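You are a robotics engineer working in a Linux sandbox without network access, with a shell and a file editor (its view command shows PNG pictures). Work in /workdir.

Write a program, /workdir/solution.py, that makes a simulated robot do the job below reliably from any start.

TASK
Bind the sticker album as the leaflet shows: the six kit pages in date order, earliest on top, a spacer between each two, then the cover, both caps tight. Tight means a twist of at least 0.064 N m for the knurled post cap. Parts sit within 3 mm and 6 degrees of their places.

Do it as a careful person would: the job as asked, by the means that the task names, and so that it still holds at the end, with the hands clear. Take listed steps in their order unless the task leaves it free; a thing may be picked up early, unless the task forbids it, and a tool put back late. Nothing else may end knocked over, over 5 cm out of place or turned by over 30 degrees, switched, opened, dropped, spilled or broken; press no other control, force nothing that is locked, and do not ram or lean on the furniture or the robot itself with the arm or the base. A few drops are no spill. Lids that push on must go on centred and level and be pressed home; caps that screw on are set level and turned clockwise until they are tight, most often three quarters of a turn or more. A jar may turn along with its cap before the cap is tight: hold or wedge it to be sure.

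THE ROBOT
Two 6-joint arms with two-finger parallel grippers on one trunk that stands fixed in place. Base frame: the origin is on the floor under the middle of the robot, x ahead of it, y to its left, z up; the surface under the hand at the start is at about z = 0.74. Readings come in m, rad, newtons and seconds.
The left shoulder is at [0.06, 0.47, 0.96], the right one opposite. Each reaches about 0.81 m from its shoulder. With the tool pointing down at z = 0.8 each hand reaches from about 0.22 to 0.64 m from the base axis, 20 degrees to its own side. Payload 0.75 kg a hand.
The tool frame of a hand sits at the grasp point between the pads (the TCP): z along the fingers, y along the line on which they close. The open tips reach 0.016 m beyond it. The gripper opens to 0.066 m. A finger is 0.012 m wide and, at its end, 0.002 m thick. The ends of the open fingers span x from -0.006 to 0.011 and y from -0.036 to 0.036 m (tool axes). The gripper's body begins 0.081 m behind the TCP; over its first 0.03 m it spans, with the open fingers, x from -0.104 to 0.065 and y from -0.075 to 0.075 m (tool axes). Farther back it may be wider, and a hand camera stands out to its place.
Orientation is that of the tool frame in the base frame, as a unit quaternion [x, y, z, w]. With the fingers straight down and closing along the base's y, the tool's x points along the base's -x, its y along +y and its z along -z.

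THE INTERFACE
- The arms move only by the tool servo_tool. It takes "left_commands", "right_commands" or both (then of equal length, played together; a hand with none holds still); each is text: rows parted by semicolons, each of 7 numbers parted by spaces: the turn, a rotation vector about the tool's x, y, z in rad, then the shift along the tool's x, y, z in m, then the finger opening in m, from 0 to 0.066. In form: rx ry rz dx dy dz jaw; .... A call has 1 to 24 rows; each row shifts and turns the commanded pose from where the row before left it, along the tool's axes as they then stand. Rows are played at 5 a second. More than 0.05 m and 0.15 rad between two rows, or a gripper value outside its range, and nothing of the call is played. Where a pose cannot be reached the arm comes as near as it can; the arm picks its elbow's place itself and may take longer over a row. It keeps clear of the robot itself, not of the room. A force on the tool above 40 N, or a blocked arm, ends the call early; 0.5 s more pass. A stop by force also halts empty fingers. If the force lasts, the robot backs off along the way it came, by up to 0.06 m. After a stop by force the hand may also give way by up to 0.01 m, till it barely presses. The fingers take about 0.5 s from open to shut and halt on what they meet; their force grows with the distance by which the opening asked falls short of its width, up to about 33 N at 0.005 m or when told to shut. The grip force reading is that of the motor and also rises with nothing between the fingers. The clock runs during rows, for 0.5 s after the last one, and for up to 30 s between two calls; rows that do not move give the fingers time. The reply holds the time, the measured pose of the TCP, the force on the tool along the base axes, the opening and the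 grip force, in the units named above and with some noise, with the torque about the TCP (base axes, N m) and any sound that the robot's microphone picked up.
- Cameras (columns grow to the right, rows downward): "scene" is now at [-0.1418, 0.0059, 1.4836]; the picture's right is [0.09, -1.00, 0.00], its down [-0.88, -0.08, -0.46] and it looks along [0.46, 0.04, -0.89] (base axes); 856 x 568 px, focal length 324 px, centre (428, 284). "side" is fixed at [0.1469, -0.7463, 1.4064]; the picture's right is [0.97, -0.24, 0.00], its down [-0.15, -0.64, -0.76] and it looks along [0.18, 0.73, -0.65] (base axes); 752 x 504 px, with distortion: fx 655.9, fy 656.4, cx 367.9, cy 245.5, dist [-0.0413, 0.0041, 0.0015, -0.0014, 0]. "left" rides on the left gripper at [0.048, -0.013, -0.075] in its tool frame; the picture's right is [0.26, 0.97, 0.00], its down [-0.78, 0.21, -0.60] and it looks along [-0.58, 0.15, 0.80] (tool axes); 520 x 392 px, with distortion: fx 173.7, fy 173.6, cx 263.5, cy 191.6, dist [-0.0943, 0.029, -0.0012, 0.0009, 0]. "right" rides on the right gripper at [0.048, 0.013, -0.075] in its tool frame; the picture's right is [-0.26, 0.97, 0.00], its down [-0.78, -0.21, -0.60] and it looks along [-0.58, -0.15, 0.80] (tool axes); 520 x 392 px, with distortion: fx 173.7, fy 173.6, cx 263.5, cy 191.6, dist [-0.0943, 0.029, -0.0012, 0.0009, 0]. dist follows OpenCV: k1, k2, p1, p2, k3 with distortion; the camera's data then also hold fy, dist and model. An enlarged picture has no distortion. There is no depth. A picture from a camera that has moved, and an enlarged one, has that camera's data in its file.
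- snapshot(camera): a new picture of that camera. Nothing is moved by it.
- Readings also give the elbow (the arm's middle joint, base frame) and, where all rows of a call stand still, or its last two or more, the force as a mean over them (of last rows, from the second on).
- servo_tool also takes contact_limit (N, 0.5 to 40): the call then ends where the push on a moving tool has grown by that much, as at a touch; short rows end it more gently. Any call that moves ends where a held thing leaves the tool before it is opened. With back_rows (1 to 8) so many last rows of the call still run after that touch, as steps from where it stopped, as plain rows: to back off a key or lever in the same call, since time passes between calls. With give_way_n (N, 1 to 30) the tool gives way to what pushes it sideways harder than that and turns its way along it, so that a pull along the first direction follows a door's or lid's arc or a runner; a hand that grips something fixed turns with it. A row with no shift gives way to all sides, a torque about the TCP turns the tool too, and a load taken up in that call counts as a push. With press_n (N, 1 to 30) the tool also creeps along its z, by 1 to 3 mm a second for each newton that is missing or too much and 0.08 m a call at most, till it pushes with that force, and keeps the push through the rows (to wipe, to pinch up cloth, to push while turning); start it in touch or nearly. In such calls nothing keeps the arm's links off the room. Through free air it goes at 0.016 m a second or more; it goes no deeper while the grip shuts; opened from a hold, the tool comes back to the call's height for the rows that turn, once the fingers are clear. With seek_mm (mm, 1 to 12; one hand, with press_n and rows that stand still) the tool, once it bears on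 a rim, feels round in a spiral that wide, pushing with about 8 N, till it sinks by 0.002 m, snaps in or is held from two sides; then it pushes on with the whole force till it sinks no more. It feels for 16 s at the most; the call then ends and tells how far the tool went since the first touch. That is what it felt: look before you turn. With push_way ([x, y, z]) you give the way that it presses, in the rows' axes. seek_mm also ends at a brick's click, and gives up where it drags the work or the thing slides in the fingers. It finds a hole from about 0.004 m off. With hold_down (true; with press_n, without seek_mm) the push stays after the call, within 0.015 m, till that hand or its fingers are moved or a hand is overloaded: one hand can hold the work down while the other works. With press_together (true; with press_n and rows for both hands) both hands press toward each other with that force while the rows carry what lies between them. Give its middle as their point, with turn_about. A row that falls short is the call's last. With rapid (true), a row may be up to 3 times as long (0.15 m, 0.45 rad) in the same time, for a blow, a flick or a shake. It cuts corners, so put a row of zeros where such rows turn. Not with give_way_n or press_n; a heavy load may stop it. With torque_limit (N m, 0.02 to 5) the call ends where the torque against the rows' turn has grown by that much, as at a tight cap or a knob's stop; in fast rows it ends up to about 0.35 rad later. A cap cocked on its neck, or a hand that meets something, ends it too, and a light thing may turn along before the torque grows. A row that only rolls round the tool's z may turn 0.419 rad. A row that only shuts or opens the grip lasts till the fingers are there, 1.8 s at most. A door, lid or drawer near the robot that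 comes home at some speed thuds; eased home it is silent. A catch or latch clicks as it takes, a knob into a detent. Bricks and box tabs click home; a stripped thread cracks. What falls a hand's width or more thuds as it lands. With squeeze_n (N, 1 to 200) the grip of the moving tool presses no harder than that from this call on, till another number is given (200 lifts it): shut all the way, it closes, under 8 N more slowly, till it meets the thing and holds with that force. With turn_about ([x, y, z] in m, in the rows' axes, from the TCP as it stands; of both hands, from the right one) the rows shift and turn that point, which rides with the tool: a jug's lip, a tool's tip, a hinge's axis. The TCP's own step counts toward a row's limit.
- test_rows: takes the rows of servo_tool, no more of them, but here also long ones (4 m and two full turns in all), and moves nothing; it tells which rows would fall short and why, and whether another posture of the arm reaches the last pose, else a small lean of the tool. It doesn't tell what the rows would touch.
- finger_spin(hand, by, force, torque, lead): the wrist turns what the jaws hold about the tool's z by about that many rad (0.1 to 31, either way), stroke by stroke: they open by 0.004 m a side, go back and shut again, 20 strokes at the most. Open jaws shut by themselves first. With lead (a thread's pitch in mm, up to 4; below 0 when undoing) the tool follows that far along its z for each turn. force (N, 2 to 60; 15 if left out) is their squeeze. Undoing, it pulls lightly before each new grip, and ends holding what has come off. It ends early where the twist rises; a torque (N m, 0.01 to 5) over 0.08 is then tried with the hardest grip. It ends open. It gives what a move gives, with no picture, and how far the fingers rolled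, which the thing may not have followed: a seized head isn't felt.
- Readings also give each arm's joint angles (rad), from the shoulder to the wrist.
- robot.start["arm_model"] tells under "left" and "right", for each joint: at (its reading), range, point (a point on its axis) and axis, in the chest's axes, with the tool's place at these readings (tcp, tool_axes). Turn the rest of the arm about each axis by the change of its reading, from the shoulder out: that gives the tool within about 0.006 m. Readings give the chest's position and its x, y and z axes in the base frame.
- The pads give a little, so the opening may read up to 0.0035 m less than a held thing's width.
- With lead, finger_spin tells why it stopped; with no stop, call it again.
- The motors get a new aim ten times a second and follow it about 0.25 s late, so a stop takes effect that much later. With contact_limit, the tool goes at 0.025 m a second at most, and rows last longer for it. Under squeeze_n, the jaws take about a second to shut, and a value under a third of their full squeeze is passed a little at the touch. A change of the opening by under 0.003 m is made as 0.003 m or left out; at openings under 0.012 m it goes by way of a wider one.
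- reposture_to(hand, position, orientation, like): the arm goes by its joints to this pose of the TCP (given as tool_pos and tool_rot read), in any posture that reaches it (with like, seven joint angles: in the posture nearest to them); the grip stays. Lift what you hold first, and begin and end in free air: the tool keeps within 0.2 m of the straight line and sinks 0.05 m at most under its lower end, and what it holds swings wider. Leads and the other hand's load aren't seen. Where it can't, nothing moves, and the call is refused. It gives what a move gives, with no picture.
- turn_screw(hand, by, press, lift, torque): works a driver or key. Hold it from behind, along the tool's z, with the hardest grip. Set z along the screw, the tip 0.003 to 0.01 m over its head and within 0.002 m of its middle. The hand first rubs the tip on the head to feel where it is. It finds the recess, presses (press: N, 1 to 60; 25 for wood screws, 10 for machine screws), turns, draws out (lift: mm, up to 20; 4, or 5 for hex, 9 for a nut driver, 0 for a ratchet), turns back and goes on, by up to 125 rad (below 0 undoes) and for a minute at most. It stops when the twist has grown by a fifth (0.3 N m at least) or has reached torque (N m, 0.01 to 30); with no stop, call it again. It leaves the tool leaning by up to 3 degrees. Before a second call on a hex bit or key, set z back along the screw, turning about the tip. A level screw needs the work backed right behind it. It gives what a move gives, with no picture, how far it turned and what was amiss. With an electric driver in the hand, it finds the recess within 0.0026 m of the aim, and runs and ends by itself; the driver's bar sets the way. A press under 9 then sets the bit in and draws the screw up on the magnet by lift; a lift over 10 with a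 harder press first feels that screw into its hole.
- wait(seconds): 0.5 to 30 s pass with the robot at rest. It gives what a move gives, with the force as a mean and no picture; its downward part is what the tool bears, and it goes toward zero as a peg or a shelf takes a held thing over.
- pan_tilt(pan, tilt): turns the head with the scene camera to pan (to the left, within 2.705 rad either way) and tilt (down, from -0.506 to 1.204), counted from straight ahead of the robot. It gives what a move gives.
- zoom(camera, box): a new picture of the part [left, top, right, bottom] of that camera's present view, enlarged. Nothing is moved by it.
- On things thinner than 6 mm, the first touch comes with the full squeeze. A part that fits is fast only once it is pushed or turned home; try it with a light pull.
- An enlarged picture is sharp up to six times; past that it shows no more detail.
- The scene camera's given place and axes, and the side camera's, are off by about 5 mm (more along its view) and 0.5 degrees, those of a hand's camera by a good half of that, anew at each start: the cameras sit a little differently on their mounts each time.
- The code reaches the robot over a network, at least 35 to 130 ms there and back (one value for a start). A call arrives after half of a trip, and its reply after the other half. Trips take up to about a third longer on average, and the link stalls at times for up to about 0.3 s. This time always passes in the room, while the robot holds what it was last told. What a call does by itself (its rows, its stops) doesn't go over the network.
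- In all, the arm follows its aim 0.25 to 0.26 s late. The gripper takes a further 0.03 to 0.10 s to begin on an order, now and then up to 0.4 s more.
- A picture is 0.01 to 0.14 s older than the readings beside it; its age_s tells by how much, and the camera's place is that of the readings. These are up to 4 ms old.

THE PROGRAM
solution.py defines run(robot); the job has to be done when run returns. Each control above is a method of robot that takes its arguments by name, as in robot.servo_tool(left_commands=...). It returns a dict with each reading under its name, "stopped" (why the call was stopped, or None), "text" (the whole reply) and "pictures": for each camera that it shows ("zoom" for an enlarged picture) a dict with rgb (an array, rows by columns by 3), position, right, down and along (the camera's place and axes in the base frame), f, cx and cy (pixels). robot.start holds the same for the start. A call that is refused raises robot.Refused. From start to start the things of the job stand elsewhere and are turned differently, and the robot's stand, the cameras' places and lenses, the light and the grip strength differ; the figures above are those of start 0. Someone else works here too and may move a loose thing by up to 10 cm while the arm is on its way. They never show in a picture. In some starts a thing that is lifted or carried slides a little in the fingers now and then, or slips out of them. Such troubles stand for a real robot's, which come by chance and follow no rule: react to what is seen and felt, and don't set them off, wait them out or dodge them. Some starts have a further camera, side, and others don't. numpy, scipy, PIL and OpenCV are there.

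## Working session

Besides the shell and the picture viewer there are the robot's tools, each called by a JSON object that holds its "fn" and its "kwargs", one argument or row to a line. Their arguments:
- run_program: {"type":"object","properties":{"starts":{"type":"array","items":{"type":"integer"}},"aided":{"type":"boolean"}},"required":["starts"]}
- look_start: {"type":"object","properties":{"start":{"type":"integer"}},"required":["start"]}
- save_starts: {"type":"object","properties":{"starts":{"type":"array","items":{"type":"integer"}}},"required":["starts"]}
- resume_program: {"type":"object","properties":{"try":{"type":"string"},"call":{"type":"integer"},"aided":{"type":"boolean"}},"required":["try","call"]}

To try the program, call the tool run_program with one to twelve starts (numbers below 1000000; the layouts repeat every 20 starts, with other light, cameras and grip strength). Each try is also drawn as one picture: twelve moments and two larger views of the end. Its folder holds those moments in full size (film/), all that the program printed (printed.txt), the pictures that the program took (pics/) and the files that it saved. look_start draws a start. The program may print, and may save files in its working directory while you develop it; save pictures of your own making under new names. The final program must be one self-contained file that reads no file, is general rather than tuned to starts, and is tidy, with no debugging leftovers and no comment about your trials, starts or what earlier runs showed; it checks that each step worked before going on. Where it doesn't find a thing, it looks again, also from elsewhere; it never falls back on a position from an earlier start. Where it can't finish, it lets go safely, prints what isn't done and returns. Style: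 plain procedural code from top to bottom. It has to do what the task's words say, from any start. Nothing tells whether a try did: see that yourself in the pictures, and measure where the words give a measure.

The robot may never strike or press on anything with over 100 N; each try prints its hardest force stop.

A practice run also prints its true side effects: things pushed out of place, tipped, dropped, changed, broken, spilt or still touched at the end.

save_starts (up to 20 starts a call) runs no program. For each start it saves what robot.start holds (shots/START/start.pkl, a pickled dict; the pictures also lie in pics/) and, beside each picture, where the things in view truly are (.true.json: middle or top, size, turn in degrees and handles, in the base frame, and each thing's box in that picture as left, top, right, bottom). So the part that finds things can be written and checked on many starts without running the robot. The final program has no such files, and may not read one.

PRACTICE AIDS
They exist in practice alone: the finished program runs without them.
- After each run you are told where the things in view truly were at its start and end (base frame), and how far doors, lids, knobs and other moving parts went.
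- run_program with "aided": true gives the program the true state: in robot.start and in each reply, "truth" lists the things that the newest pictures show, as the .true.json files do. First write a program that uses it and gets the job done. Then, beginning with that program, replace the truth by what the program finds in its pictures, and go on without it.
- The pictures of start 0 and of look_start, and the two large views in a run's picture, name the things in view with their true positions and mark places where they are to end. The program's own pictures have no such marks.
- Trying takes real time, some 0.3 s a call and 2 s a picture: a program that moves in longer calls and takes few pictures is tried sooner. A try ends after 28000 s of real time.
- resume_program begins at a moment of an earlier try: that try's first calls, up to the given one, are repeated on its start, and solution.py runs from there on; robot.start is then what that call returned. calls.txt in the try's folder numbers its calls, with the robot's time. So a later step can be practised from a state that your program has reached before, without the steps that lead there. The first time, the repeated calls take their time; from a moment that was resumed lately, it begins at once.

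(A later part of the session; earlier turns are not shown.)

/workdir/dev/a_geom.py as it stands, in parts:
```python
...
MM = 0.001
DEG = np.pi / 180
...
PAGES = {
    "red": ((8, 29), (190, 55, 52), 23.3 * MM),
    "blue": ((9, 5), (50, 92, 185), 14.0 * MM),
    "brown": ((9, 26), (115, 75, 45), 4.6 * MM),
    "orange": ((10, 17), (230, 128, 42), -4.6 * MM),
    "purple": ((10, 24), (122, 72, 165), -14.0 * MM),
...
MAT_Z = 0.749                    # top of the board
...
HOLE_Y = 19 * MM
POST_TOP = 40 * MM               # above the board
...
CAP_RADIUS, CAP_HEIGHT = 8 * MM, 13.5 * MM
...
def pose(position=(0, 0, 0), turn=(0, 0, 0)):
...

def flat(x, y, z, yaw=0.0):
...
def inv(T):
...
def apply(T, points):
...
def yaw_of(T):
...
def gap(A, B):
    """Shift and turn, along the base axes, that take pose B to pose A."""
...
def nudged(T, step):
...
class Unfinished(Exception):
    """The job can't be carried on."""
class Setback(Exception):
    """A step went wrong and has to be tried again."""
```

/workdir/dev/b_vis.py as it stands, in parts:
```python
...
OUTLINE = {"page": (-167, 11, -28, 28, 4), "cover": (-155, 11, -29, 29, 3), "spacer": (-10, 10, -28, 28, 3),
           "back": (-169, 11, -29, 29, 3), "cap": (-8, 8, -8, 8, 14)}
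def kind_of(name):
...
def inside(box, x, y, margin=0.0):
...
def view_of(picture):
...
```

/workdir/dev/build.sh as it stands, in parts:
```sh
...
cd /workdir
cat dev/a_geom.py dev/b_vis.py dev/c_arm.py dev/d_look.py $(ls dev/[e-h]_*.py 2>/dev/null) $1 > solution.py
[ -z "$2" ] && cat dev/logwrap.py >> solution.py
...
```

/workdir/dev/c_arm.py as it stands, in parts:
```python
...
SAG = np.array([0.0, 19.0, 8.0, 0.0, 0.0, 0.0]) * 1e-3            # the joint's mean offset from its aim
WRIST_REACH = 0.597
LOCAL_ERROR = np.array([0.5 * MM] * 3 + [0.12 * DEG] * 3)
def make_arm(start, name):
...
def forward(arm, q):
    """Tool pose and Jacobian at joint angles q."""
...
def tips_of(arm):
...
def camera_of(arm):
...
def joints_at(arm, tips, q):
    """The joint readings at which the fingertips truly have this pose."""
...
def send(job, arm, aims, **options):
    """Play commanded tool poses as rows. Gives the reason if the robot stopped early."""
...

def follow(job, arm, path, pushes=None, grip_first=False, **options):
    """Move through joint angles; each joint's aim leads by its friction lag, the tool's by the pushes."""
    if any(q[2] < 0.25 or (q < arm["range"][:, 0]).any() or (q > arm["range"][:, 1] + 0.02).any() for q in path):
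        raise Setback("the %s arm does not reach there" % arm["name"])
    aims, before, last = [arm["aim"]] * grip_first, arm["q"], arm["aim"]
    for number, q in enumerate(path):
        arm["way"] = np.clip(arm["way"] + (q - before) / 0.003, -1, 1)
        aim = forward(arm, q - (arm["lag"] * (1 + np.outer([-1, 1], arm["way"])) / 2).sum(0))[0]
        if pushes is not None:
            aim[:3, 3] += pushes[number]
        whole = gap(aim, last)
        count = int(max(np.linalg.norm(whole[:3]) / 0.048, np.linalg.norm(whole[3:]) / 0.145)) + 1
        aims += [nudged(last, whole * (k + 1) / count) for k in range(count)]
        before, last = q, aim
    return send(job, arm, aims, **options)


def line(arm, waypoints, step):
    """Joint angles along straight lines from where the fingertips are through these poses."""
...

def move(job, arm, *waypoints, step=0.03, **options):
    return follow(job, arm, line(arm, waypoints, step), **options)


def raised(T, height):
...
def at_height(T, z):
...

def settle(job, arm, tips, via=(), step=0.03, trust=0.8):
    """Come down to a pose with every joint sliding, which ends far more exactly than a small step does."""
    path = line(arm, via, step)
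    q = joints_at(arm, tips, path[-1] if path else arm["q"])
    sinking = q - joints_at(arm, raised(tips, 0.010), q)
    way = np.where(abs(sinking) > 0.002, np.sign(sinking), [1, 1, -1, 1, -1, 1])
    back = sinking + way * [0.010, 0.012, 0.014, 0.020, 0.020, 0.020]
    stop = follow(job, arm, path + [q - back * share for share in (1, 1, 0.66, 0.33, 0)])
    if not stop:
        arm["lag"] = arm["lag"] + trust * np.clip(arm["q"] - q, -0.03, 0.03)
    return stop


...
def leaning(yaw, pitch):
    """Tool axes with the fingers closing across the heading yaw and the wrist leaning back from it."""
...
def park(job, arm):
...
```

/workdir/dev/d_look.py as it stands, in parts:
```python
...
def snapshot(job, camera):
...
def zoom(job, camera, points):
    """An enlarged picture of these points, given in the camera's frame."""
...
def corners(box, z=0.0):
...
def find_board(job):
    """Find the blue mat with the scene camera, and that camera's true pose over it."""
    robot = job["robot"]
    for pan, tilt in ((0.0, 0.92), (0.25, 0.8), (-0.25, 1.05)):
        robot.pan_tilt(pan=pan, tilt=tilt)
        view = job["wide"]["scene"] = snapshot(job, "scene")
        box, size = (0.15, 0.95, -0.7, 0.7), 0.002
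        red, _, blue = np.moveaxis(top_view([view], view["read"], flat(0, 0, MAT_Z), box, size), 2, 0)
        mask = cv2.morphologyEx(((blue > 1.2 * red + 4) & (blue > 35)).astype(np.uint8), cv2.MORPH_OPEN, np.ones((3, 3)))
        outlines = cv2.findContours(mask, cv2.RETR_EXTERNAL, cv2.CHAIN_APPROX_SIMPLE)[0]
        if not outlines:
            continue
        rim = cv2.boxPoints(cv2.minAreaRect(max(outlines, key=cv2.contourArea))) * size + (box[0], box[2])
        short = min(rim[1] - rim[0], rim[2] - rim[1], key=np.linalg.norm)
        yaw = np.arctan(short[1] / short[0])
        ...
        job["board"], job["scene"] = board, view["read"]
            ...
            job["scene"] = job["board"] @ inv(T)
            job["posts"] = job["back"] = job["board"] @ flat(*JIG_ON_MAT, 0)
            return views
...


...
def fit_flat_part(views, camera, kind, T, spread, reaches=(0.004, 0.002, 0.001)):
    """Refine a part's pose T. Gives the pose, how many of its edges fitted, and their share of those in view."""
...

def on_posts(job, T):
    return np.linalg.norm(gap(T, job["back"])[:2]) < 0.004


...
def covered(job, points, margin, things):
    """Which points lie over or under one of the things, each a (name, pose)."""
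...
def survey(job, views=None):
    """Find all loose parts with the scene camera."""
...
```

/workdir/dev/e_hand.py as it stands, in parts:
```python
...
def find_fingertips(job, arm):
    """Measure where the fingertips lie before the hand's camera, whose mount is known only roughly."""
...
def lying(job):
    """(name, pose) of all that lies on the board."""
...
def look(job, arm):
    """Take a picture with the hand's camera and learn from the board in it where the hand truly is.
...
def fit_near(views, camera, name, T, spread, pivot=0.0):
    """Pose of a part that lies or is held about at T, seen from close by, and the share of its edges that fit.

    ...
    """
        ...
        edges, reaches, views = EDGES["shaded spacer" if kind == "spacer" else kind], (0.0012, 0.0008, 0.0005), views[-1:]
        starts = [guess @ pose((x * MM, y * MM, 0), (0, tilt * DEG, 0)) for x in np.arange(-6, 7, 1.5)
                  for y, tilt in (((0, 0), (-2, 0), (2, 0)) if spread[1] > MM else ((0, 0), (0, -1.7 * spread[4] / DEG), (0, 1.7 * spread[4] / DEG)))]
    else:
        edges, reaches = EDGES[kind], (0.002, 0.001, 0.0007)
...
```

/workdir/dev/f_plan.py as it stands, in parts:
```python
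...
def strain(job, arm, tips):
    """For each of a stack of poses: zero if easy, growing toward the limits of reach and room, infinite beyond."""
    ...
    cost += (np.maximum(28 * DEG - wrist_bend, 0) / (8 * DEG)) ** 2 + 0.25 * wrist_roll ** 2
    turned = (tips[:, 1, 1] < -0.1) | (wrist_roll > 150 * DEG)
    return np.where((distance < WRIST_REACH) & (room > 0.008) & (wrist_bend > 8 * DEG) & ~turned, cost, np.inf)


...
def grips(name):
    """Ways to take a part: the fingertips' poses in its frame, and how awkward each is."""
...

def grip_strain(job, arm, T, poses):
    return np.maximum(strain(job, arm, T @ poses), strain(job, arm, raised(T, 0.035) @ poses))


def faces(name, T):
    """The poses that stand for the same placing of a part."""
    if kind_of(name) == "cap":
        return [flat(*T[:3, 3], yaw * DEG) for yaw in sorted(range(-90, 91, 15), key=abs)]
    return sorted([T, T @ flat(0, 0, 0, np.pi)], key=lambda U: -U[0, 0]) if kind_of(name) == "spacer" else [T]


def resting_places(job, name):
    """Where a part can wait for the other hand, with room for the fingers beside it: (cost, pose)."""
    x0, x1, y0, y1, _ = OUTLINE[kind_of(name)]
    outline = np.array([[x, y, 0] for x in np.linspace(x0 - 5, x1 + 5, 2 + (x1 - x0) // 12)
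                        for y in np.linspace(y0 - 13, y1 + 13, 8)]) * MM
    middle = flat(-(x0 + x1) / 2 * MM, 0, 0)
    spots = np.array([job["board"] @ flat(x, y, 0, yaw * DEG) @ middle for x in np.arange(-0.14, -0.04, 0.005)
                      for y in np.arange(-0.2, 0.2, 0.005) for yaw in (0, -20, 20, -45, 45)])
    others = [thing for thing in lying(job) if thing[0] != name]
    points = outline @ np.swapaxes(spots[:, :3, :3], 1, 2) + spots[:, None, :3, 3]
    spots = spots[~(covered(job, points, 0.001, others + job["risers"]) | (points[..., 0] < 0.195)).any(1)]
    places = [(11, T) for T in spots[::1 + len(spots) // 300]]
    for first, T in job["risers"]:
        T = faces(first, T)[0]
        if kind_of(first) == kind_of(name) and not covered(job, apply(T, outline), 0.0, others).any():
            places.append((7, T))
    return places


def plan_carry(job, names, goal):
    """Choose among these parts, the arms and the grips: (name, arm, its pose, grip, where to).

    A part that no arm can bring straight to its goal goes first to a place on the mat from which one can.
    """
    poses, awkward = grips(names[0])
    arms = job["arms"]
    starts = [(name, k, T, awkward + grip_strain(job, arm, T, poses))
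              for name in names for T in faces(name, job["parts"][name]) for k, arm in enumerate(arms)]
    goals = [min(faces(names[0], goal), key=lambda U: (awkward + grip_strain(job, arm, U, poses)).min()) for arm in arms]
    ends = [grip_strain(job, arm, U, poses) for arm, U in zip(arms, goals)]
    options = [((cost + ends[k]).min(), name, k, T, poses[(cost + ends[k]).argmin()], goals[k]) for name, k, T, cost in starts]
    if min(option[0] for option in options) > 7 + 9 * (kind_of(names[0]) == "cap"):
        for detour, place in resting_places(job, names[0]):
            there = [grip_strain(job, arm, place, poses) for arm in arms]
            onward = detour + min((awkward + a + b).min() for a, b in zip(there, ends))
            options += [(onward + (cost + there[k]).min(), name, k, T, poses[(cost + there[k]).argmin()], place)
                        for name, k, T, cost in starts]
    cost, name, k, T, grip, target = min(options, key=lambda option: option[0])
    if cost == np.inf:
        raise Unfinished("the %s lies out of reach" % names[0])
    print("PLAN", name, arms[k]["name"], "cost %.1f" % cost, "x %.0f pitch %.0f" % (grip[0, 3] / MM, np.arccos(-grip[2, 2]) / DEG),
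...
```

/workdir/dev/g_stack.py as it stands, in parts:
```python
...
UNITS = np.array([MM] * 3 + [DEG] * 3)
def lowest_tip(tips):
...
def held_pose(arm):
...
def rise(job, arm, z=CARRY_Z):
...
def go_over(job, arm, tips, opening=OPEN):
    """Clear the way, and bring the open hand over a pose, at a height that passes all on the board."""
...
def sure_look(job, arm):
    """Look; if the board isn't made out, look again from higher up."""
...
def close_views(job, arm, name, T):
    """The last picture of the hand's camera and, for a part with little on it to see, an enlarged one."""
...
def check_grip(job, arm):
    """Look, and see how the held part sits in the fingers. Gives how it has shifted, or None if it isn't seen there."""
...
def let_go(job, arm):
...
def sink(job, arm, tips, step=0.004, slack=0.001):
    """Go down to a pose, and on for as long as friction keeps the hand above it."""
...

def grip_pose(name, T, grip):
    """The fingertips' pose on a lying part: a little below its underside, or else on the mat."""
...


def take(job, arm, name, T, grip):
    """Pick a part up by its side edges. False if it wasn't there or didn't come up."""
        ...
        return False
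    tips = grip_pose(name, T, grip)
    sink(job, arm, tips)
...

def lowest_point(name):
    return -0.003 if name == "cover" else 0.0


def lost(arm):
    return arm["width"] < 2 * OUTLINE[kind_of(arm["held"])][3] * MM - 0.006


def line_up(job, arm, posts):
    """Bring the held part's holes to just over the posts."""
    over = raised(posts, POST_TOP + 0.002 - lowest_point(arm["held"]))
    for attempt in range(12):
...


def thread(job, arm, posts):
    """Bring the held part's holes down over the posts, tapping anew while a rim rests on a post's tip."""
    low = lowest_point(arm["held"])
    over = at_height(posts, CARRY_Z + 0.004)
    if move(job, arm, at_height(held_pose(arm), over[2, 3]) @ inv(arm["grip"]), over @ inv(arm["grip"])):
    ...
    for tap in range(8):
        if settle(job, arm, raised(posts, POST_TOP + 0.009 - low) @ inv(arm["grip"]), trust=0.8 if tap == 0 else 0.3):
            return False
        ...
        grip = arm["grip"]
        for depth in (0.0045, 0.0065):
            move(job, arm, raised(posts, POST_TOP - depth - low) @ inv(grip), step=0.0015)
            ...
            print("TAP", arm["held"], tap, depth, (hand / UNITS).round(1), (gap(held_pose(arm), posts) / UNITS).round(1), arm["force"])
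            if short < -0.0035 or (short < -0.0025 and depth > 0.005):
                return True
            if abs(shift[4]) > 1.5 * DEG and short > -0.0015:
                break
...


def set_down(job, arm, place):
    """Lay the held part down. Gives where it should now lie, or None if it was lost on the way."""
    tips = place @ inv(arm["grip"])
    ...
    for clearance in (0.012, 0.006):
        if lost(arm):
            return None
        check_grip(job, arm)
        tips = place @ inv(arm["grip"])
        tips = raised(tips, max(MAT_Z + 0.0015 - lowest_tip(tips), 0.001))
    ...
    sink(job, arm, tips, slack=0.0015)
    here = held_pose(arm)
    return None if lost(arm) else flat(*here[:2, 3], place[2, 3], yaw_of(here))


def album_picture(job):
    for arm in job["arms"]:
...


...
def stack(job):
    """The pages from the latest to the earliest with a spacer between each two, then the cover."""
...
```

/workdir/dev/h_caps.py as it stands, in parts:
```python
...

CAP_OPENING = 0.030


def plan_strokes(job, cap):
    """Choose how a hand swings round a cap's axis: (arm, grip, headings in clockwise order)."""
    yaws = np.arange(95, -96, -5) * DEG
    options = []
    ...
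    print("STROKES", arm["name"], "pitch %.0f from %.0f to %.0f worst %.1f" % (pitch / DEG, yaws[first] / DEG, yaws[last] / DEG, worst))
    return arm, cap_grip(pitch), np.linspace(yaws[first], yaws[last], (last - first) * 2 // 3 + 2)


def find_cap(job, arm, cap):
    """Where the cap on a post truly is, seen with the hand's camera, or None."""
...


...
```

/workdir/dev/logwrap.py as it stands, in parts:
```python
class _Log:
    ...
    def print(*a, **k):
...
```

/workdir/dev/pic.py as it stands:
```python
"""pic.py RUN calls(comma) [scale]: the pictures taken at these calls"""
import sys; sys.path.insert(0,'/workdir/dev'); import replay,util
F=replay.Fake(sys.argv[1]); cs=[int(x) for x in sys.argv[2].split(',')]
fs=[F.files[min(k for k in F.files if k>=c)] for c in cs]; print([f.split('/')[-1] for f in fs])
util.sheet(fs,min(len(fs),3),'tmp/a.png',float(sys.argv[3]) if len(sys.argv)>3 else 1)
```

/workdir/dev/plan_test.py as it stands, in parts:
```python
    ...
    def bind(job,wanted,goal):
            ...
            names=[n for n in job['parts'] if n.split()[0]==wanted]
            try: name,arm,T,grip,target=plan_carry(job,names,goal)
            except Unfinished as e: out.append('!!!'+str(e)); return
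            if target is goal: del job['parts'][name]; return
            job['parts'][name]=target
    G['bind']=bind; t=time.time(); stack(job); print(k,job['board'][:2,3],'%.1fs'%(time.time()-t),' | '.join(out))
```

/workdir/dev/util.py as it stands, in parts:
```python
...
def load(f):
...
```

```bash
cd /workdir; grep "  cap 0\|  cap 1" runs/020_start14/debug.txt runs/020_start0/debug.txt runs/019_start6/debug.txt| cut -c1-110 | sed 's/runs.//; s/.debug.txt//' | awk 'NR<=22'; for r in runs/01[4-9]* runs/020*; do python3 - $r <<'E'
import pickle,sys
try:
    st,L=pickle.load(open(sys.argv[1]+'/log.pkl','rb'))
    print(sys.argv[1][5:],max(max(r.get('left_grip_force',0),r.get('right_grip_force',0)) for _,_,_,r in L),end='; ')
except Exception as e: pass
E
done; python3 dev/pic.py 019_start14 56,59,55 0.9
```

```text
020_start14:  12     cover [ 129.1 -131.9    8. ] [-0.   0.   0.2];  12     spacer 0 [ -99.9 -2
020_start14:  66   cap 0.76 [ 0.41  0.93 34.07 -0.22  0.53  0.  ]
020_start14:  69   cap 0.76 [-0.    0.32 35.37  0.07  0.07  0.  ]
020_start14:  75   cap 0.73 [ 0.65 -0.51 34.96  0.09  0.21  0.  ]
020_start14:  91   cap 0.73 [ 0.68 -0.55 34.15 -0.01  0.23  0.  ]
020_start14: 107   cap 0.81 [ 0.53 -0.7  33.72 -0.05  0.24  0.  ]
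020_start14: 123   cap 0.76 [ 0.28 -0.51 32.7   0.16 -0.26  0.  ]
020_start14: 139   cap 0.89 [-0.47 -0.49 32.44  0.12  0.2   0.  ]
020_start14: 146   cap 0.78 [-0.06 -0.54 32.14  0.15  1.05  0.  ]
020_start14: 153   cap 0.32 [-0.36 -0.69 35.1  -0.54 -1.1  -0.  ]
020_start14: 160   cap 0.27 [ 0.57 -1.28 34.44  0.54 -0.29 -0.  ]
020_start14: 167   cap 0.30 [ 1.11 -0.49 34.62  1.15 -1.46 -0.  ]
020_start0:  12     cover [ 128.9 -132.     8. ] [-0.  0.  0.];  12     spacer 0 [-99.9 120.   
020_start0:  47   cap 0.86 [-0.68  0.07 35.28  0.11  0.13 -0.  ]
020_start0:  50   cap 0.81 [-0.42  0.09 34.91 -0.06  0.04 -0.  ]
020_start0:  56   cap 0.81 [-0.66 -0.3  34.42 -0.1  -0.   -0.  ]
020_start0:  72   cap 0.81 [-0.38 -0.39 33.69 -0.06  0.   -0.  ]
020_start0:  88   cap 0.81 [-0.22 -0.45 32.65  0.02 -0.12 -0.  ]
020_start0: 104   cap 0.84 [-0.52 -0.2  31.67  0.05 -0.13 -0.  ]
020_start0: 111   cap 0.81 [-0.36 -0.31 31.55  0.14 -0.12 -0.  ]
020_start0: 118   cap 0.81 [ 0.72 -0.28 31.96 -0.13  0.96  0.  ]
020_start0: 125   cap 0.30 [-0.25 -0.8  33.72  0.4  -1.93 -0.  ]
014_start0 13.3; 014_start10 14.7; 014_start3 13.7; 014_start6 13.5; 015_start6 12.2; 016_start6 18.9; 017_start0 26.1; 017_start18 13.1; 017_start6 26.3; 017_start8 13.3; 018_start0 33.4; 018_start18 33.4; 018_start6 0.1; 018_start8 33.7; 019_start0 33.2; 019_start14 28.2; 019_start6 33.5; 019_start8 0.1; 020_start0 33.4; 020_start14 28.5; 020_start18 33.7; 020_start6 33.5; ['065_zoom.png', '069_zoom.png', '064_left.png']
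```

View /workdir/tmp/a.png

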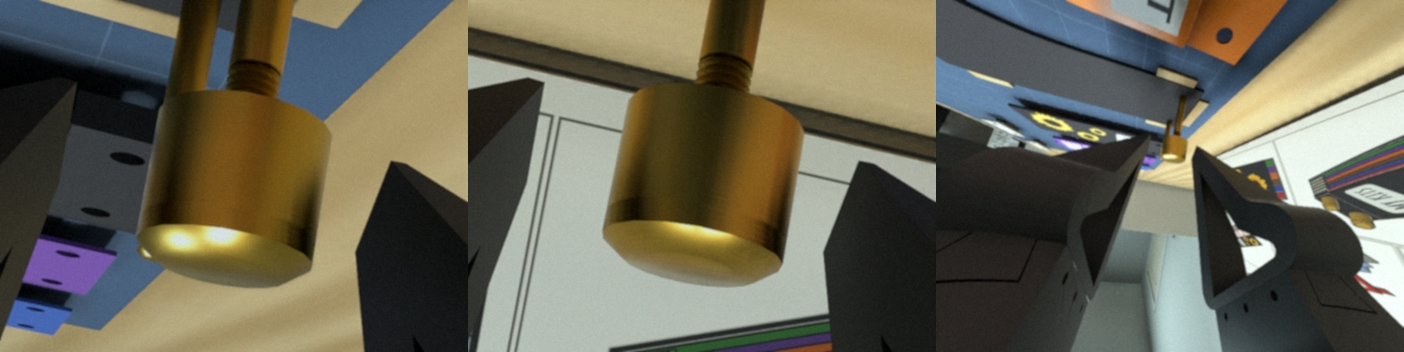

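```bash
cd /workdir
python3 - <<'E'
import re
def sub(f,a,b,n=1):
    s=open(f).read(); assert s.count(a)>=1,(f,a); open(f,'w').write(s.replace(a,b) if n==0 else s.replace(a,b,n))
f='dev/c_arm.py'
sub(f,'WRIST_REACH = 0.597','STIFFNESS = np.array([250.0, 250.0, 250.0, 28.0, 28.0, 28.0])     # N m per rad\nWRIST_REACH = 0.597')
sub(f,'''def follow(job, arm, path, pushes=None, grip_first=False, **options):
    """Move through joint angles; each joint's aim leads by its friction lag, the tool's by the pushes."""''','''def follow(job, arm, path, push=(0, 0, 0), grip_first=False):
    """Move through joint angles; each joint's aim leads by its friction lag and by what gives the tool this push (N)."""''')
sub(f,'''    for number, q in enumerate(path):''','''    for q in path:''')
sub(f,'''        aim = forward(arm, q - (arm["lag"] * (1 + np.outer([-1, 1], arm["way"])) / 2).sum(0))[0]
        if pushes is not None:
            aim[:3, 3] += pushes[number]
''','''        lag = (arm["lag"] * (1 + np.outer([-1, 1], arm["way"])) / 2).sum(0)
        aim = forward(arm, q - lag + push @ forward(arm, q)[1][:3] / STIFFNESS)[0]
''')
sub(f,'''    return send(job, arm, aims, **options)


def line''','''    return send(job, arm, aims)


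def line''')
sub(f,'''def move(job, arm, *waypoints, step=0.03, **options):
    return follow(job, arm, line(arm, waypoints, step), **options)''','''def move(job, arm, *waypoints, step=0.03):
    return follow(job, arm, line(arm, waypoints, step))''')
sub(f,'''def settle(job, arm, tips, via=(), step=0.03, trust=0.8):''','''def settle(job, arm, tips, trust=0.8):''')
sub(f,'''    path = line(arm, via, step)
    q = joints_at(arm, tips, path[-1] if path else arm["q"])
''','''    q = joints_at(arm, tips, arm["q"])
''')
sub(f,'follow(job, arm, path + [q - back','follow(job, arm, [q - back')

f='dev/e_hand.py'
sub(f,'''        starts = [guess @ pose((x * MM, y * MM, 0), (0, tilt * DEG, 0)) for x in np.arange(-6, 7, 1.5)
                  for y, tilt in (((0, 0), (-2, 0), (2, 0)) if spread[1] > MM else ((0, 0), (0, -1.7 * spread[4] / DEG), (0, 1.7 * spread[4] / DEG)))]
''','''        upward = np.cross(inv(guess)[:3, 3], (0, 1, 0))
        variant = np.array([0, 1.7 * MM, 0, 0, 0, 0] if spread[1] > MM else [0, 0, 0, 0, 1.7 * spread[4], 0])
        starts = [guess @ pose(shift * upward / np.linalg.norm(upward) + way * variant[:3], way * variant[3:])
                  for shift in np.linspace(-0.005, 0.005, 9) for way in (0, -1, 1)]
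''')

f='dev/d_look.py'
sub(f,'''def on_posts(job, T):
    return np.linalg.norm(gap(T, job["back"])[:2]) < 0.004
''','''def over_posts(job, T):
    """A pose seen by the scene camera, slid along the line of sight to the posts' line, in the back cover's frame."""
    ray = inv(job["back"])[:3, :3] @ (T[:3, 3] - job["scene"][:3, 3])
    local = inv(job["back"]) @ T
    return nudged(local, np.r_[-ray * local[0, 3] / ray[0], 0, 0, 0])


def on_posts(job, T):
    local = over_posts(job, T)
    return abs(local[1, 3]) < 0.004 and -0.002 < local[2, 3] < POST_TOP and abs(local[1, 0]) < 0.08
''')
sub(f,'job["posts"] = job["back"] =','job["back"] =')

f='dev/f_plan.py'
s=open(f).read()
s=s.replace('(wrist_roll > 150 * DEG)','(wrist_roll > 158 * DEG)')
a=s.index('def grip_strain('); b=s.index('def faces(')
s=s[:a]+'''def grip_strain(job, arm, T, poses):
    return np.maximum(strain(job, arm, T @ poses), strain(job, arm, raised(T, 0.035) @ poses))


def floor_under(job, name, T, poses):
    """For each grip on a part at T, the height of the highest thing on which the open fingers would come down."""
    side = OUTLINE[kind_of(name)][3]
    pads = np.array([[x, way * (side + y), 0] for x in (-10, -2, 6) for y in (1, 5, 9) for way in (-1, 1)]) * MM
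    points = apply(T, poses[:, None, :3, 3] * (1, 0, 0) + pads)
    floor = np.full(len(poses), MAT_Z)
    for other, U in lying(job):
        if other != name:
            outline, local = OUTLINE[kind_of(other)], apply(inv(U), points)
            top = apply(U, local * (1, 1, 0) + (0, 0, outline[4] * MM))[..., 2]
            floor = np.maximum(floor, (top * inside(outline, local[..., 0] / MM, local[..., 1] / MM, 2)).max(1))
    return floor


def cramping(job, name, T, poses):
    """For each grip: nothing if the fingers get beside the part, much if something is in their way."""
    underside = apply(T, poses[:, :3, 3] * (1, 0, 0))[:, 2]
    return 40.0 * (floor_under(job, name, T, poses) > underside + 0.002)


'''+s[b:]
a=s.index('def resting_places(')
s=s[:a]+'''def resting_places(job, name):
    """Where a part can wait for the other hand: (cost, pose), on an empty riser or on the near side of the mat."""
    x0, x1, y0, y1, _ = OUTLINE[kind_of(name)]
    outline = np.array([[x, y, 0] for x in np.linspace(x0, x1, 2 + (x1 - x0) // 10) for y in np.linspace(y0, y1, 7)]) * MM
    middle = flat(-(x0 + x1) / 2 * MM, 0, 0)
    spots = np.array([job["board"] @ flat(x, y, 0, yaw * DEG) @ middle for x in np.arange(-0.151, -0.04, 0.004)
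                      for y in np.arange(-0.2, 0.2, 0.01) for yaw in (0, -20, 20, -45, 45, -80, 80, -90, 90)])
    others = [thing for thing in lying(job) if thing[0] != name]
    points = outline @ np.swapaxes(spots[:, :3, :3], 1, 2) + spots[:, None, :3, 3]
    spots = spots[~(covered(job, points, 0.005, others + job["risers"]) | (points[..., 0] < 0.195)).any(1)]
    places = [(11, T) for T in spots[::1 + len(spots) // 300]]
    for first, T in job["risers"]:
        T = faces(first, T)[0]
        if kind_of(first) == kind_of(name) and not covered(job, apply(T, outline), 0.005, others).any():
            places.append((7, T))
    return places


def plan_carry(job, names, goal):
    """Choose among these parts, the arms and the grips: (name, arm, its pose, grip, where to, whether that is the goal).

    A part that no arm can bring straight to its goal goes first to a place from which one can.
    """
    poses, awkward = grips(names[0])
    arms = job["arms"]
    starts = [(name, k, T, awkward + grip_strain(job, arm, T, poses) + cramping(job, name, T, poses))
              for name in names for T in faces(name, job["parts"][name]) for k, arm in enumerate(arms)]
    goals = [min(faces(names[0], goal), key=lambda U: (awkward + grip_strain(job, arm, U, poses)).min()) for arm in arms]
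    ends = [grip_strain(job, arm, U, poses) for arm, U in zip(arms, goals)]
    options = [(cost + ends[k], name, k, T, goals[k]) for name, k, T, cost in starts]
    if min(option[0].min() for option in options) > 7 + 9 * (kind_of(names[0]) == "cap"):
        for detour, place in resting_places(job, names[0]):
            there = [grip_strain(job, arm, place, poses) + cramping(job, names[0], place, poses) for arm in arms]
            onward = detour + min((awkward + a + b).min() for a, b in zip(there, ends))
            options += [(onward + cost + there[k], name, k, T, place) for name, k, T, cost in starts]
    cost, name, k, T, target = min(options, key=lambda option: option[0].min())
    if cost.min() == np.inf:
        raise Unfinished("the %s lies out of reach" % names[0])
    grip = poses[cost.argmin()]
    print("PLAN", name, arms[k]["name"], "cost %.1f" % cost.min(), "x %.0f pitch %.0f" % (grip[0, 3] / MM, np.arccos(-grip[2, 2]) / DEG),
          "direct yaws %.0f %.0f" % (yaw_of(T) / DEG, yaw_of(target) / DEG) if target is goals[k] else ((inv(job["board"]) @ target)[:3, 3].round(3), round(yaw_of(target) / DEG)))
    return name, arms[k], T, grip, target, target is goals[k]
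'''
open(f,'w').write(s)

s=open('dev/plan_test.py').read()
s=s.replace('name,arm,T,grip,target=plan_carry','name,arm,T,grip,target,direct=plan_carry').replace("if target is goal: del job['parts'][name]; return","if direct: del job['parts'][name]; job['bound'][name+' b']=goal; return").replace("G['bind']=bind; t=time.time(); stack(job)","t=time.time(); [bind(job,*s) for s in G['steps'](job)]").replace("s)\n","s)\n")
open('dev/plan_test.py','w').write(s)

f='dev/g_stack.py'
s=open(f).read()
a=s.index('def grip_pose('); b=s.index('def take(')
s=s[:a]+'''def grip_pose(job, name, T, grip):
    """The fingertips' pose on a lying part: a little below its underside, or else on what lies under it."""
    tips = T @ grip
    floor = min(floor_under(job, name, T, grip[None])[0], tips[2, 3] + 0.001)
    return tips if kind_of(name) == "cap" else raised(tips, max(tips[2, 3] - 0.004, floor + 0.0003) - lowest_tip(tips))


'''+s[b:]
s=s.replace('tips = grip_pose(name, T, grip)','tips = grip_pose(job, name, T, grip)')
s=s.replace('''def lowest_point(name):
    return -0.003 if name == "cover" else 0.0
''','''def lowest_point(name):
    return -0.003 if name == "cover" else 0.0


def hover(name):
    """How high a part is lined up over the posts. A cap needs more room: the thread holds it from the first touch."""
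    return POST_TOP - lowest_point(name) + (0.0055 if kind_of(name) == "cap" else 0.002)
''')
s=s.replace('over = raised(posts, POST_TOP + 0.002 - lowest_point(arm["held"]))','over = raised(posts, hover(arm["held"]))')
s=s.replace('raised(posts, POST_TOP + 0.009 - low) @ inv(arm["grip"])','raised(posts, hover(arm["held"]) + 0.007) @ inv(arm["grip"])')
s=s.replace('''    low = lowest_point(arm["held"])
    over = at_height''','''    low, is_cap = lowest_point(arm["held"]), kind_of(arm["held"]) == "cap"
    over = at_height''')
s=s.replace('''        for depth in (0.0045, 0.0065):''','''        for depth, enough in ((0.0055, 0.002), (0.010, 0.0015)) if is_cap else ((0.0045, 0.0035), (0.0065, 0.0025)):''')
s=s.replace('''            if short < -0.0035 or (short < -0.0025 and depth > 0.005):''','''            if short < -enough:''')
s=s.replace('''if abs(shift[4]) > 1.5 * DEG and short > -0.0015:''','''if not is_cap and abs(shift[4]) > 1.5 * DEG and short > -0.0015:''')
a=s.index('def album_picture(')
s=s[:a]+'''def carry(job, names, goal):
    """Make one trip with one of these parts. Gives its name if it was let go on the posts."""
    name, arm, T, grip, target, direct = plan_carry(job, names, goal)
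    if not take(job, arm, name, T, grip):
        return None
    try:
        threaded = direct and thread(job, arm, at_height(target, MAT_Z))
    except Setback:
        threaded = False
    if not threaded and not lost(arm):
        set_down(job, arm, T if direct else target)
    let_go(job, arm)
    return name if threaded else None


def seated(job, name, goal):
    """Whether the scene camera shows the part at its place in the album."""
    for arm in job["arms"]:
        park(job, arm)
    view = zoom(job, "scene", apply(inv(job["scene"]) @ job["back"], corners((-0.19, 0.08, -0.06, 0.06), 0.01)))
    T, count, share = fit_flat_part([view], job["scene"], kind_of(name), goal, [0.0007, 0.002, 0.003, 0.03, 0.02, 0.03])
    miss = gap(over_posts(job, T), inv(job["back"]) @ goal)
    print("SEATED", name, count, "%.2f" % share, (miss / UNITS).round(1))
    return share > 0.5 and abs(miss[1]) < 0.0025 and abs(miss[2]) < 0.002 and abs(miss[5]) < 4 * DEG


def press_down(job, name, goal):
    """Push a part that hangs on the posts down to its place, with the shut fingertips between the posts."""
    level = goal @ flat(-0.005, 0, 0.001 if name in PAGES else 0.003)
    poses = np.array([level @ pose(turn=leaning(0, pitch * DEG)) @ flat(-0.005, 0, 0) for pitch in range(24, 49, 3)])
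    arm = min(job["arms"], key=lambda arm: strain(job, arm, poses).min())
    tips = poses[strain(job, arm, poses).argmin()]
    go_over(job, arm, tips, 0.0)
    sure_look(job, arm)
    settle(job, arm, at_height(tips, MAT_Z + POST_TOP + 0.008))
    sure_look(job, arm)
    sink(job, arm, raised(tips, -0.002), step=0.003)
    rise(job, arm)
'''
s=s.replace('''    """Lay the held part down. Gives where it should now lie, or None if it was lost on the way."""''','''    """Lower the held part onto a place."""''')
s=s.replace('''        if lost(arm):
            return None
        check_grip(job, arm)
        tips = place''','''        if lost(arm):
            return
        check_grip(job, arm)
        tips = place''')
s=s.replace('''    here = held_pose(arm)
    return None if lost(arm) else flat(*here[:2, 3], place[2, 3], yaw_of(here))
''','')
open(f,'w').write(s)

f='dev/h_caps.py'
s=open(f).read()
s=s.replace('CAP_OPENING = 0.030\n','''CAP_OPENING = 0.030
CAP_SEAT, THREAD_LEAD, THREAD_TURNS = 32 * MM, 0.8 * MM, 4
SHORT_STROKE = 30 * DEG
PRESS = 4.5                      # N, down on a cap while it is turned
TIGHT = 0.064                    # N m
''')
s=s.replace('''"""Choose how a hand swings round a cap's axis: (arm, grip, headings in clockwise order)."""''','''"""Choose how a hand swings round a cap's axis: (arm, grip, the heading at which a stroke ends, its greatest angle)."""''')
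s=s.replace('np.linspace(yaws[first], yaws[last], (last - first) * 2 // 3 + 2)','yaws[last], yaws[first] - yaws[last]')
a=s.index('def find_cap(')
s=s[:a]+'''def cap_height(job, arm, cap):
    """How high the underside of the cap on a post stands above the board, seen with the hand's camera, or None."""
    look(job, arm)
    camera = camera_of(arm)
    T = flat(*cap[:3, 3], np.arctan2(*(cap[:3, 3] - camera[:3, 3])[1::-1]))
    U, share = fit_near(close_views(job, arm, "cap", T), camera, "cap", T, (0.001, 0.0012, 0.004, DEG, DEG, 0.1 * DEG))
    print("  cap %.2f" % share, (gap(U, at_height(T, MAT_Z)) / UNITS).round(2))
    return U[2, 3] - MAT_Z if share > 0.5 else None


def arc(arm, cap, grip, first, last):
    """Joint angles that swing the hand round the cap's axis from one heading to another."""
    path = [arm["q"]]
    for yaw in np.linspace(first, last, int(abs(last - first) / (7.5 * DEG)) + 2):
        path.append(joints_at(arm, flat(*cap[:3, 3], yaw) @ grip, path[-1]))
    return path[1:]


def report(what, arm, T):
    print("  " + what, (gap(tips_of(arm), T) / UNITS).round(1), arm["force"], arm["torque"], "%.1f" % (arm["width"] / MM))


def swing_open(job, arm, cap, grip, first, last):
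    """Open the hand, swing it round the cap, and learn the joints' lag from where it ends."""
    arm["jaw"] = CAP_OPENING
    path = arc(arm, cap, grip, first, last)
    if not follow(job, arm, path[1:], grip_first=True):
        arm["lag"] = arm["lag"] + 0.3 * np.clip(arm["q"] - path[-1], -0.02, 0.02) * (1 + np.outer([-1, 1], arm["way"])) / 2
    report("open", arm, flat(*cap[:3, 3], last) @ grip)


def stroke(job, arm, cap, first, last):
    """Grip the cap and turn it clockwise. Gives the twist that is felt at the end, with the wrist's friction in it.

    The hand presses toward the album's middle all the while, which keeps the album down between its stops.
    """
    arm["jaw"] = 0.0
    send(job, arm, [arm["aim"]], squeeze_n=200)
    if abs(arm["width"] - 2 * CAP_RADIUS + 0.001) > 0.003:
        raise Setback("the fingers missed the cap")
    held = inv(flat(*cap[:3, 3], first)) @ tips_of(arm)
    held[1, 3] = 0
    path = arc(arm, cap, held, first, last)
    toward = apply(job["back"], (-0.018, 0.005, 0)) - cap[:3, 3] - (0, 0, CAP_HEIGHT / 2)
    push = PRESS * toward / -toward[2]
    follow(job, arm, path, push)
    twist = arm["torque"][2]
    report("turned", arm, flat(*cap[:3, 3], last) @ held)
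    follow(job, arm, path[-1:], 0.4 * push)
    return twist


def screw_down(job, seat):
    """Turn the cap that sits on a post until it is tight. False if there is none.

    Even the hardest grip slips on the cap long before its thread strips, so it is turned till the twist has grown
    and stays; near the thread's end the strokes are short, since the fingers creep off a cap on which they slip.
    """
    cap = raised(seat, THREAD_TURNS * THREAD_LEAD)
    arm, grip, end, longest = plan_strokes(job, cap)
    start = flat(*cap[:3, 3], end + longest) @ grip
    go_over(job, arm, start, CAP_OPENING)
    for clearance in (0.012, 0.0):
        sure_look(job, arm)
        settle(job, arm, raised(start, clearance))
    if not (cap_height(job, arm, cap) or cap_height(job, arm, cap)):
        rise(job, arm)
        return False
    swing_open(job, arm, cap, grip, end + longest, end)
    turned, twists, grown = 0.0, [], np.zeros(2)
    while turned < 2 * np.pi * THREAD_TURNS + SHORT_STROKE or grown.mean() < TIGHT:
        if turned > 2 * np.pi * (THREAD_TURNS + 1):
            raise Unfinished("a cap does not get tight")
        angle = np.clip(2 * np.pi * THREAD_TURNS - 0.5 * SHORT_STROKE - turned, SHORT_STROKE, longest)
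        swing_open(job, arm, cap, grip, end, end + angle)
        if len(twists) % 4 == 0:
            look(job, arm)
        twists.append(stroke(job, arm, cap, end + angle, end))
        turned += angle
        grown = np.array(twists[-2:]) - np.median(twists[:9])
        print("stroke %.2f turns" % (turned / 2 / np.pi), grown)
        cap = raised(seat, THREAD_LEAD * max(THREAD_TURNS - turned / 2 / np.pi, 0))
        if turned > 2 * np.pi * 3.9:
            snapshot(job, arm["name"])
    swing_open(job, arm, cap, grip, end, end + longest)
    height = cap_height(job, arm, cap)
    rise(job, arm)
    if height and abs(height - CAP_SEAT) > 0.0018:
        raise Unfinished("a cap has not gone down to its seat")
    return True
'''
open(f,'w').write(s)

open('dev/main.py','w').write('''

# ---------------------------------------------------------------- the job

def steps(job):
    """(part, place) in order: the pages from the latest to the earliest, a spacer between each two, cover and caps."""
    levels = []
    for number, name in enumerate(sorted(PAGES, key=lambda name: PAGES[name][0], reverse=True)):
        levels += [(name, 3 + 4 * number), ("spacer", 4 + 4 * number)]
    levels[-1] = ("cover", 3 + 4 * len(PAGES))
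    return ([(name, raised(job["back"], level * MM)) for name, level in levels]
            + [("cap", job["back"] @ flat(0, y, CAP_SEAT)) for y in (HOLE_Y, -HOLE_Y)])


def finish(job, name, goal):
    """See that a part which was let go on the posts is down, or for a cap tight. False if it isn't there."""
    if kind_of(name) == "cap":
        return screw_down(job, goal)
    if not seated(job, name, goal):
        press_down(job, name, goal)
        return seated(job, name, goal)
    return True


def bind(job, wanted, goal):
    """Bring one part to its place on the posts, starting afresh from a look at the board after any other trip."""
    for _ in range(8):
        names = [name for name in job["parts"] if name.split()[0] == wanted]
        try:
            name = names and carry(job, names, goal)
            if name and finish(job, name, goal):
                job["bound"][wanted if wanted in PAGES else "%s bound %d" % (wanted, len(job["bound"]))] = goal
                return
        except Setback as trouble:
            print("Trying again:", trouble)
            clear_hands(job)
        survey(job)
    raise Unfinished("the %s could not be put on the posts" % wanted)


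def clear_hands(job):
    for arm in job["arms"]:
        if arm["held"] or not arm["parked"]:
            let_go(job, arm)
        park(job, arm)


def run(robot):
    np.set_printoptions(suppress=True, precision=2, linewidth=200)
    start = robot.start
    job = {"robot": robot, "arms": [make_arm(start, name) for name in ("left", "right")], "bound": {}, "parts": {}, "risers": [],
           "wide": {name: view_of(start["pictures"][name]) for name in ("left", "right")}}
    try:
        for arm in job["arms"]:
            park(job, arm)
            find_fingertips(job, arm)
        survey(job, find_board(job))
        for name, goal in steps(job):
            bind(job, name, goal)
        print("Done", seated(job, "cover", steps(job)[-3][1]))
    except Unfinished as trouble:
        print("Not done:", trouble)
    clear_hands(job)
''')
E
dev/build.sh dev/main.py; python3 dev/plan_test.py 1 6 9 16 19 2>&1 | cut -c1-700 &  sleep 1; wait
```

```text
1498 solution.py
Traceback (most recent call last):
  File "/workdir/dev/plan_test.py", line 22, in <module>
    t=time.time(); [bind(job,*s) for s in G['steps'](job)]; print(k,job['board'][:2,3],'%.1fs'%(time.time()-t),' | '.join(out))
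                    ~~~~^^^^^^^^
  File "/workdir/dev/plan_test.py", line 18, in bind
    try: name,arm,T,grip,target,direct=plan_carry(job,names,goal)
                                       ~~~~~~~~~~^^^^^^^^^^^^^^^^
  File "solution.py", line 1002, in plan_carry
    starts = [(name, k, T, awkward + grip_strain(job, arm, T, poses) + cramping(job, name, T, poses))
                                                                       ~~~~~~~~^^^^^^^^^^^^^^^^^^^^^
  File "solution.py", line 967, in cramping
    return 40.0 * (floor_under(job, name, T, poses) > underside + 0.002)
                   ~~~~~~~~~~~^^^^^^^^^^^^^^^^^^^^^
  File "solution.py", line 958, in floor_under
    outline, local = OUTLINE[kind_of(other)], apply(inv(U), points)
                     ~~~~~~~^^^^^^^^^^^^^^^^
KeyError: 'green'
```

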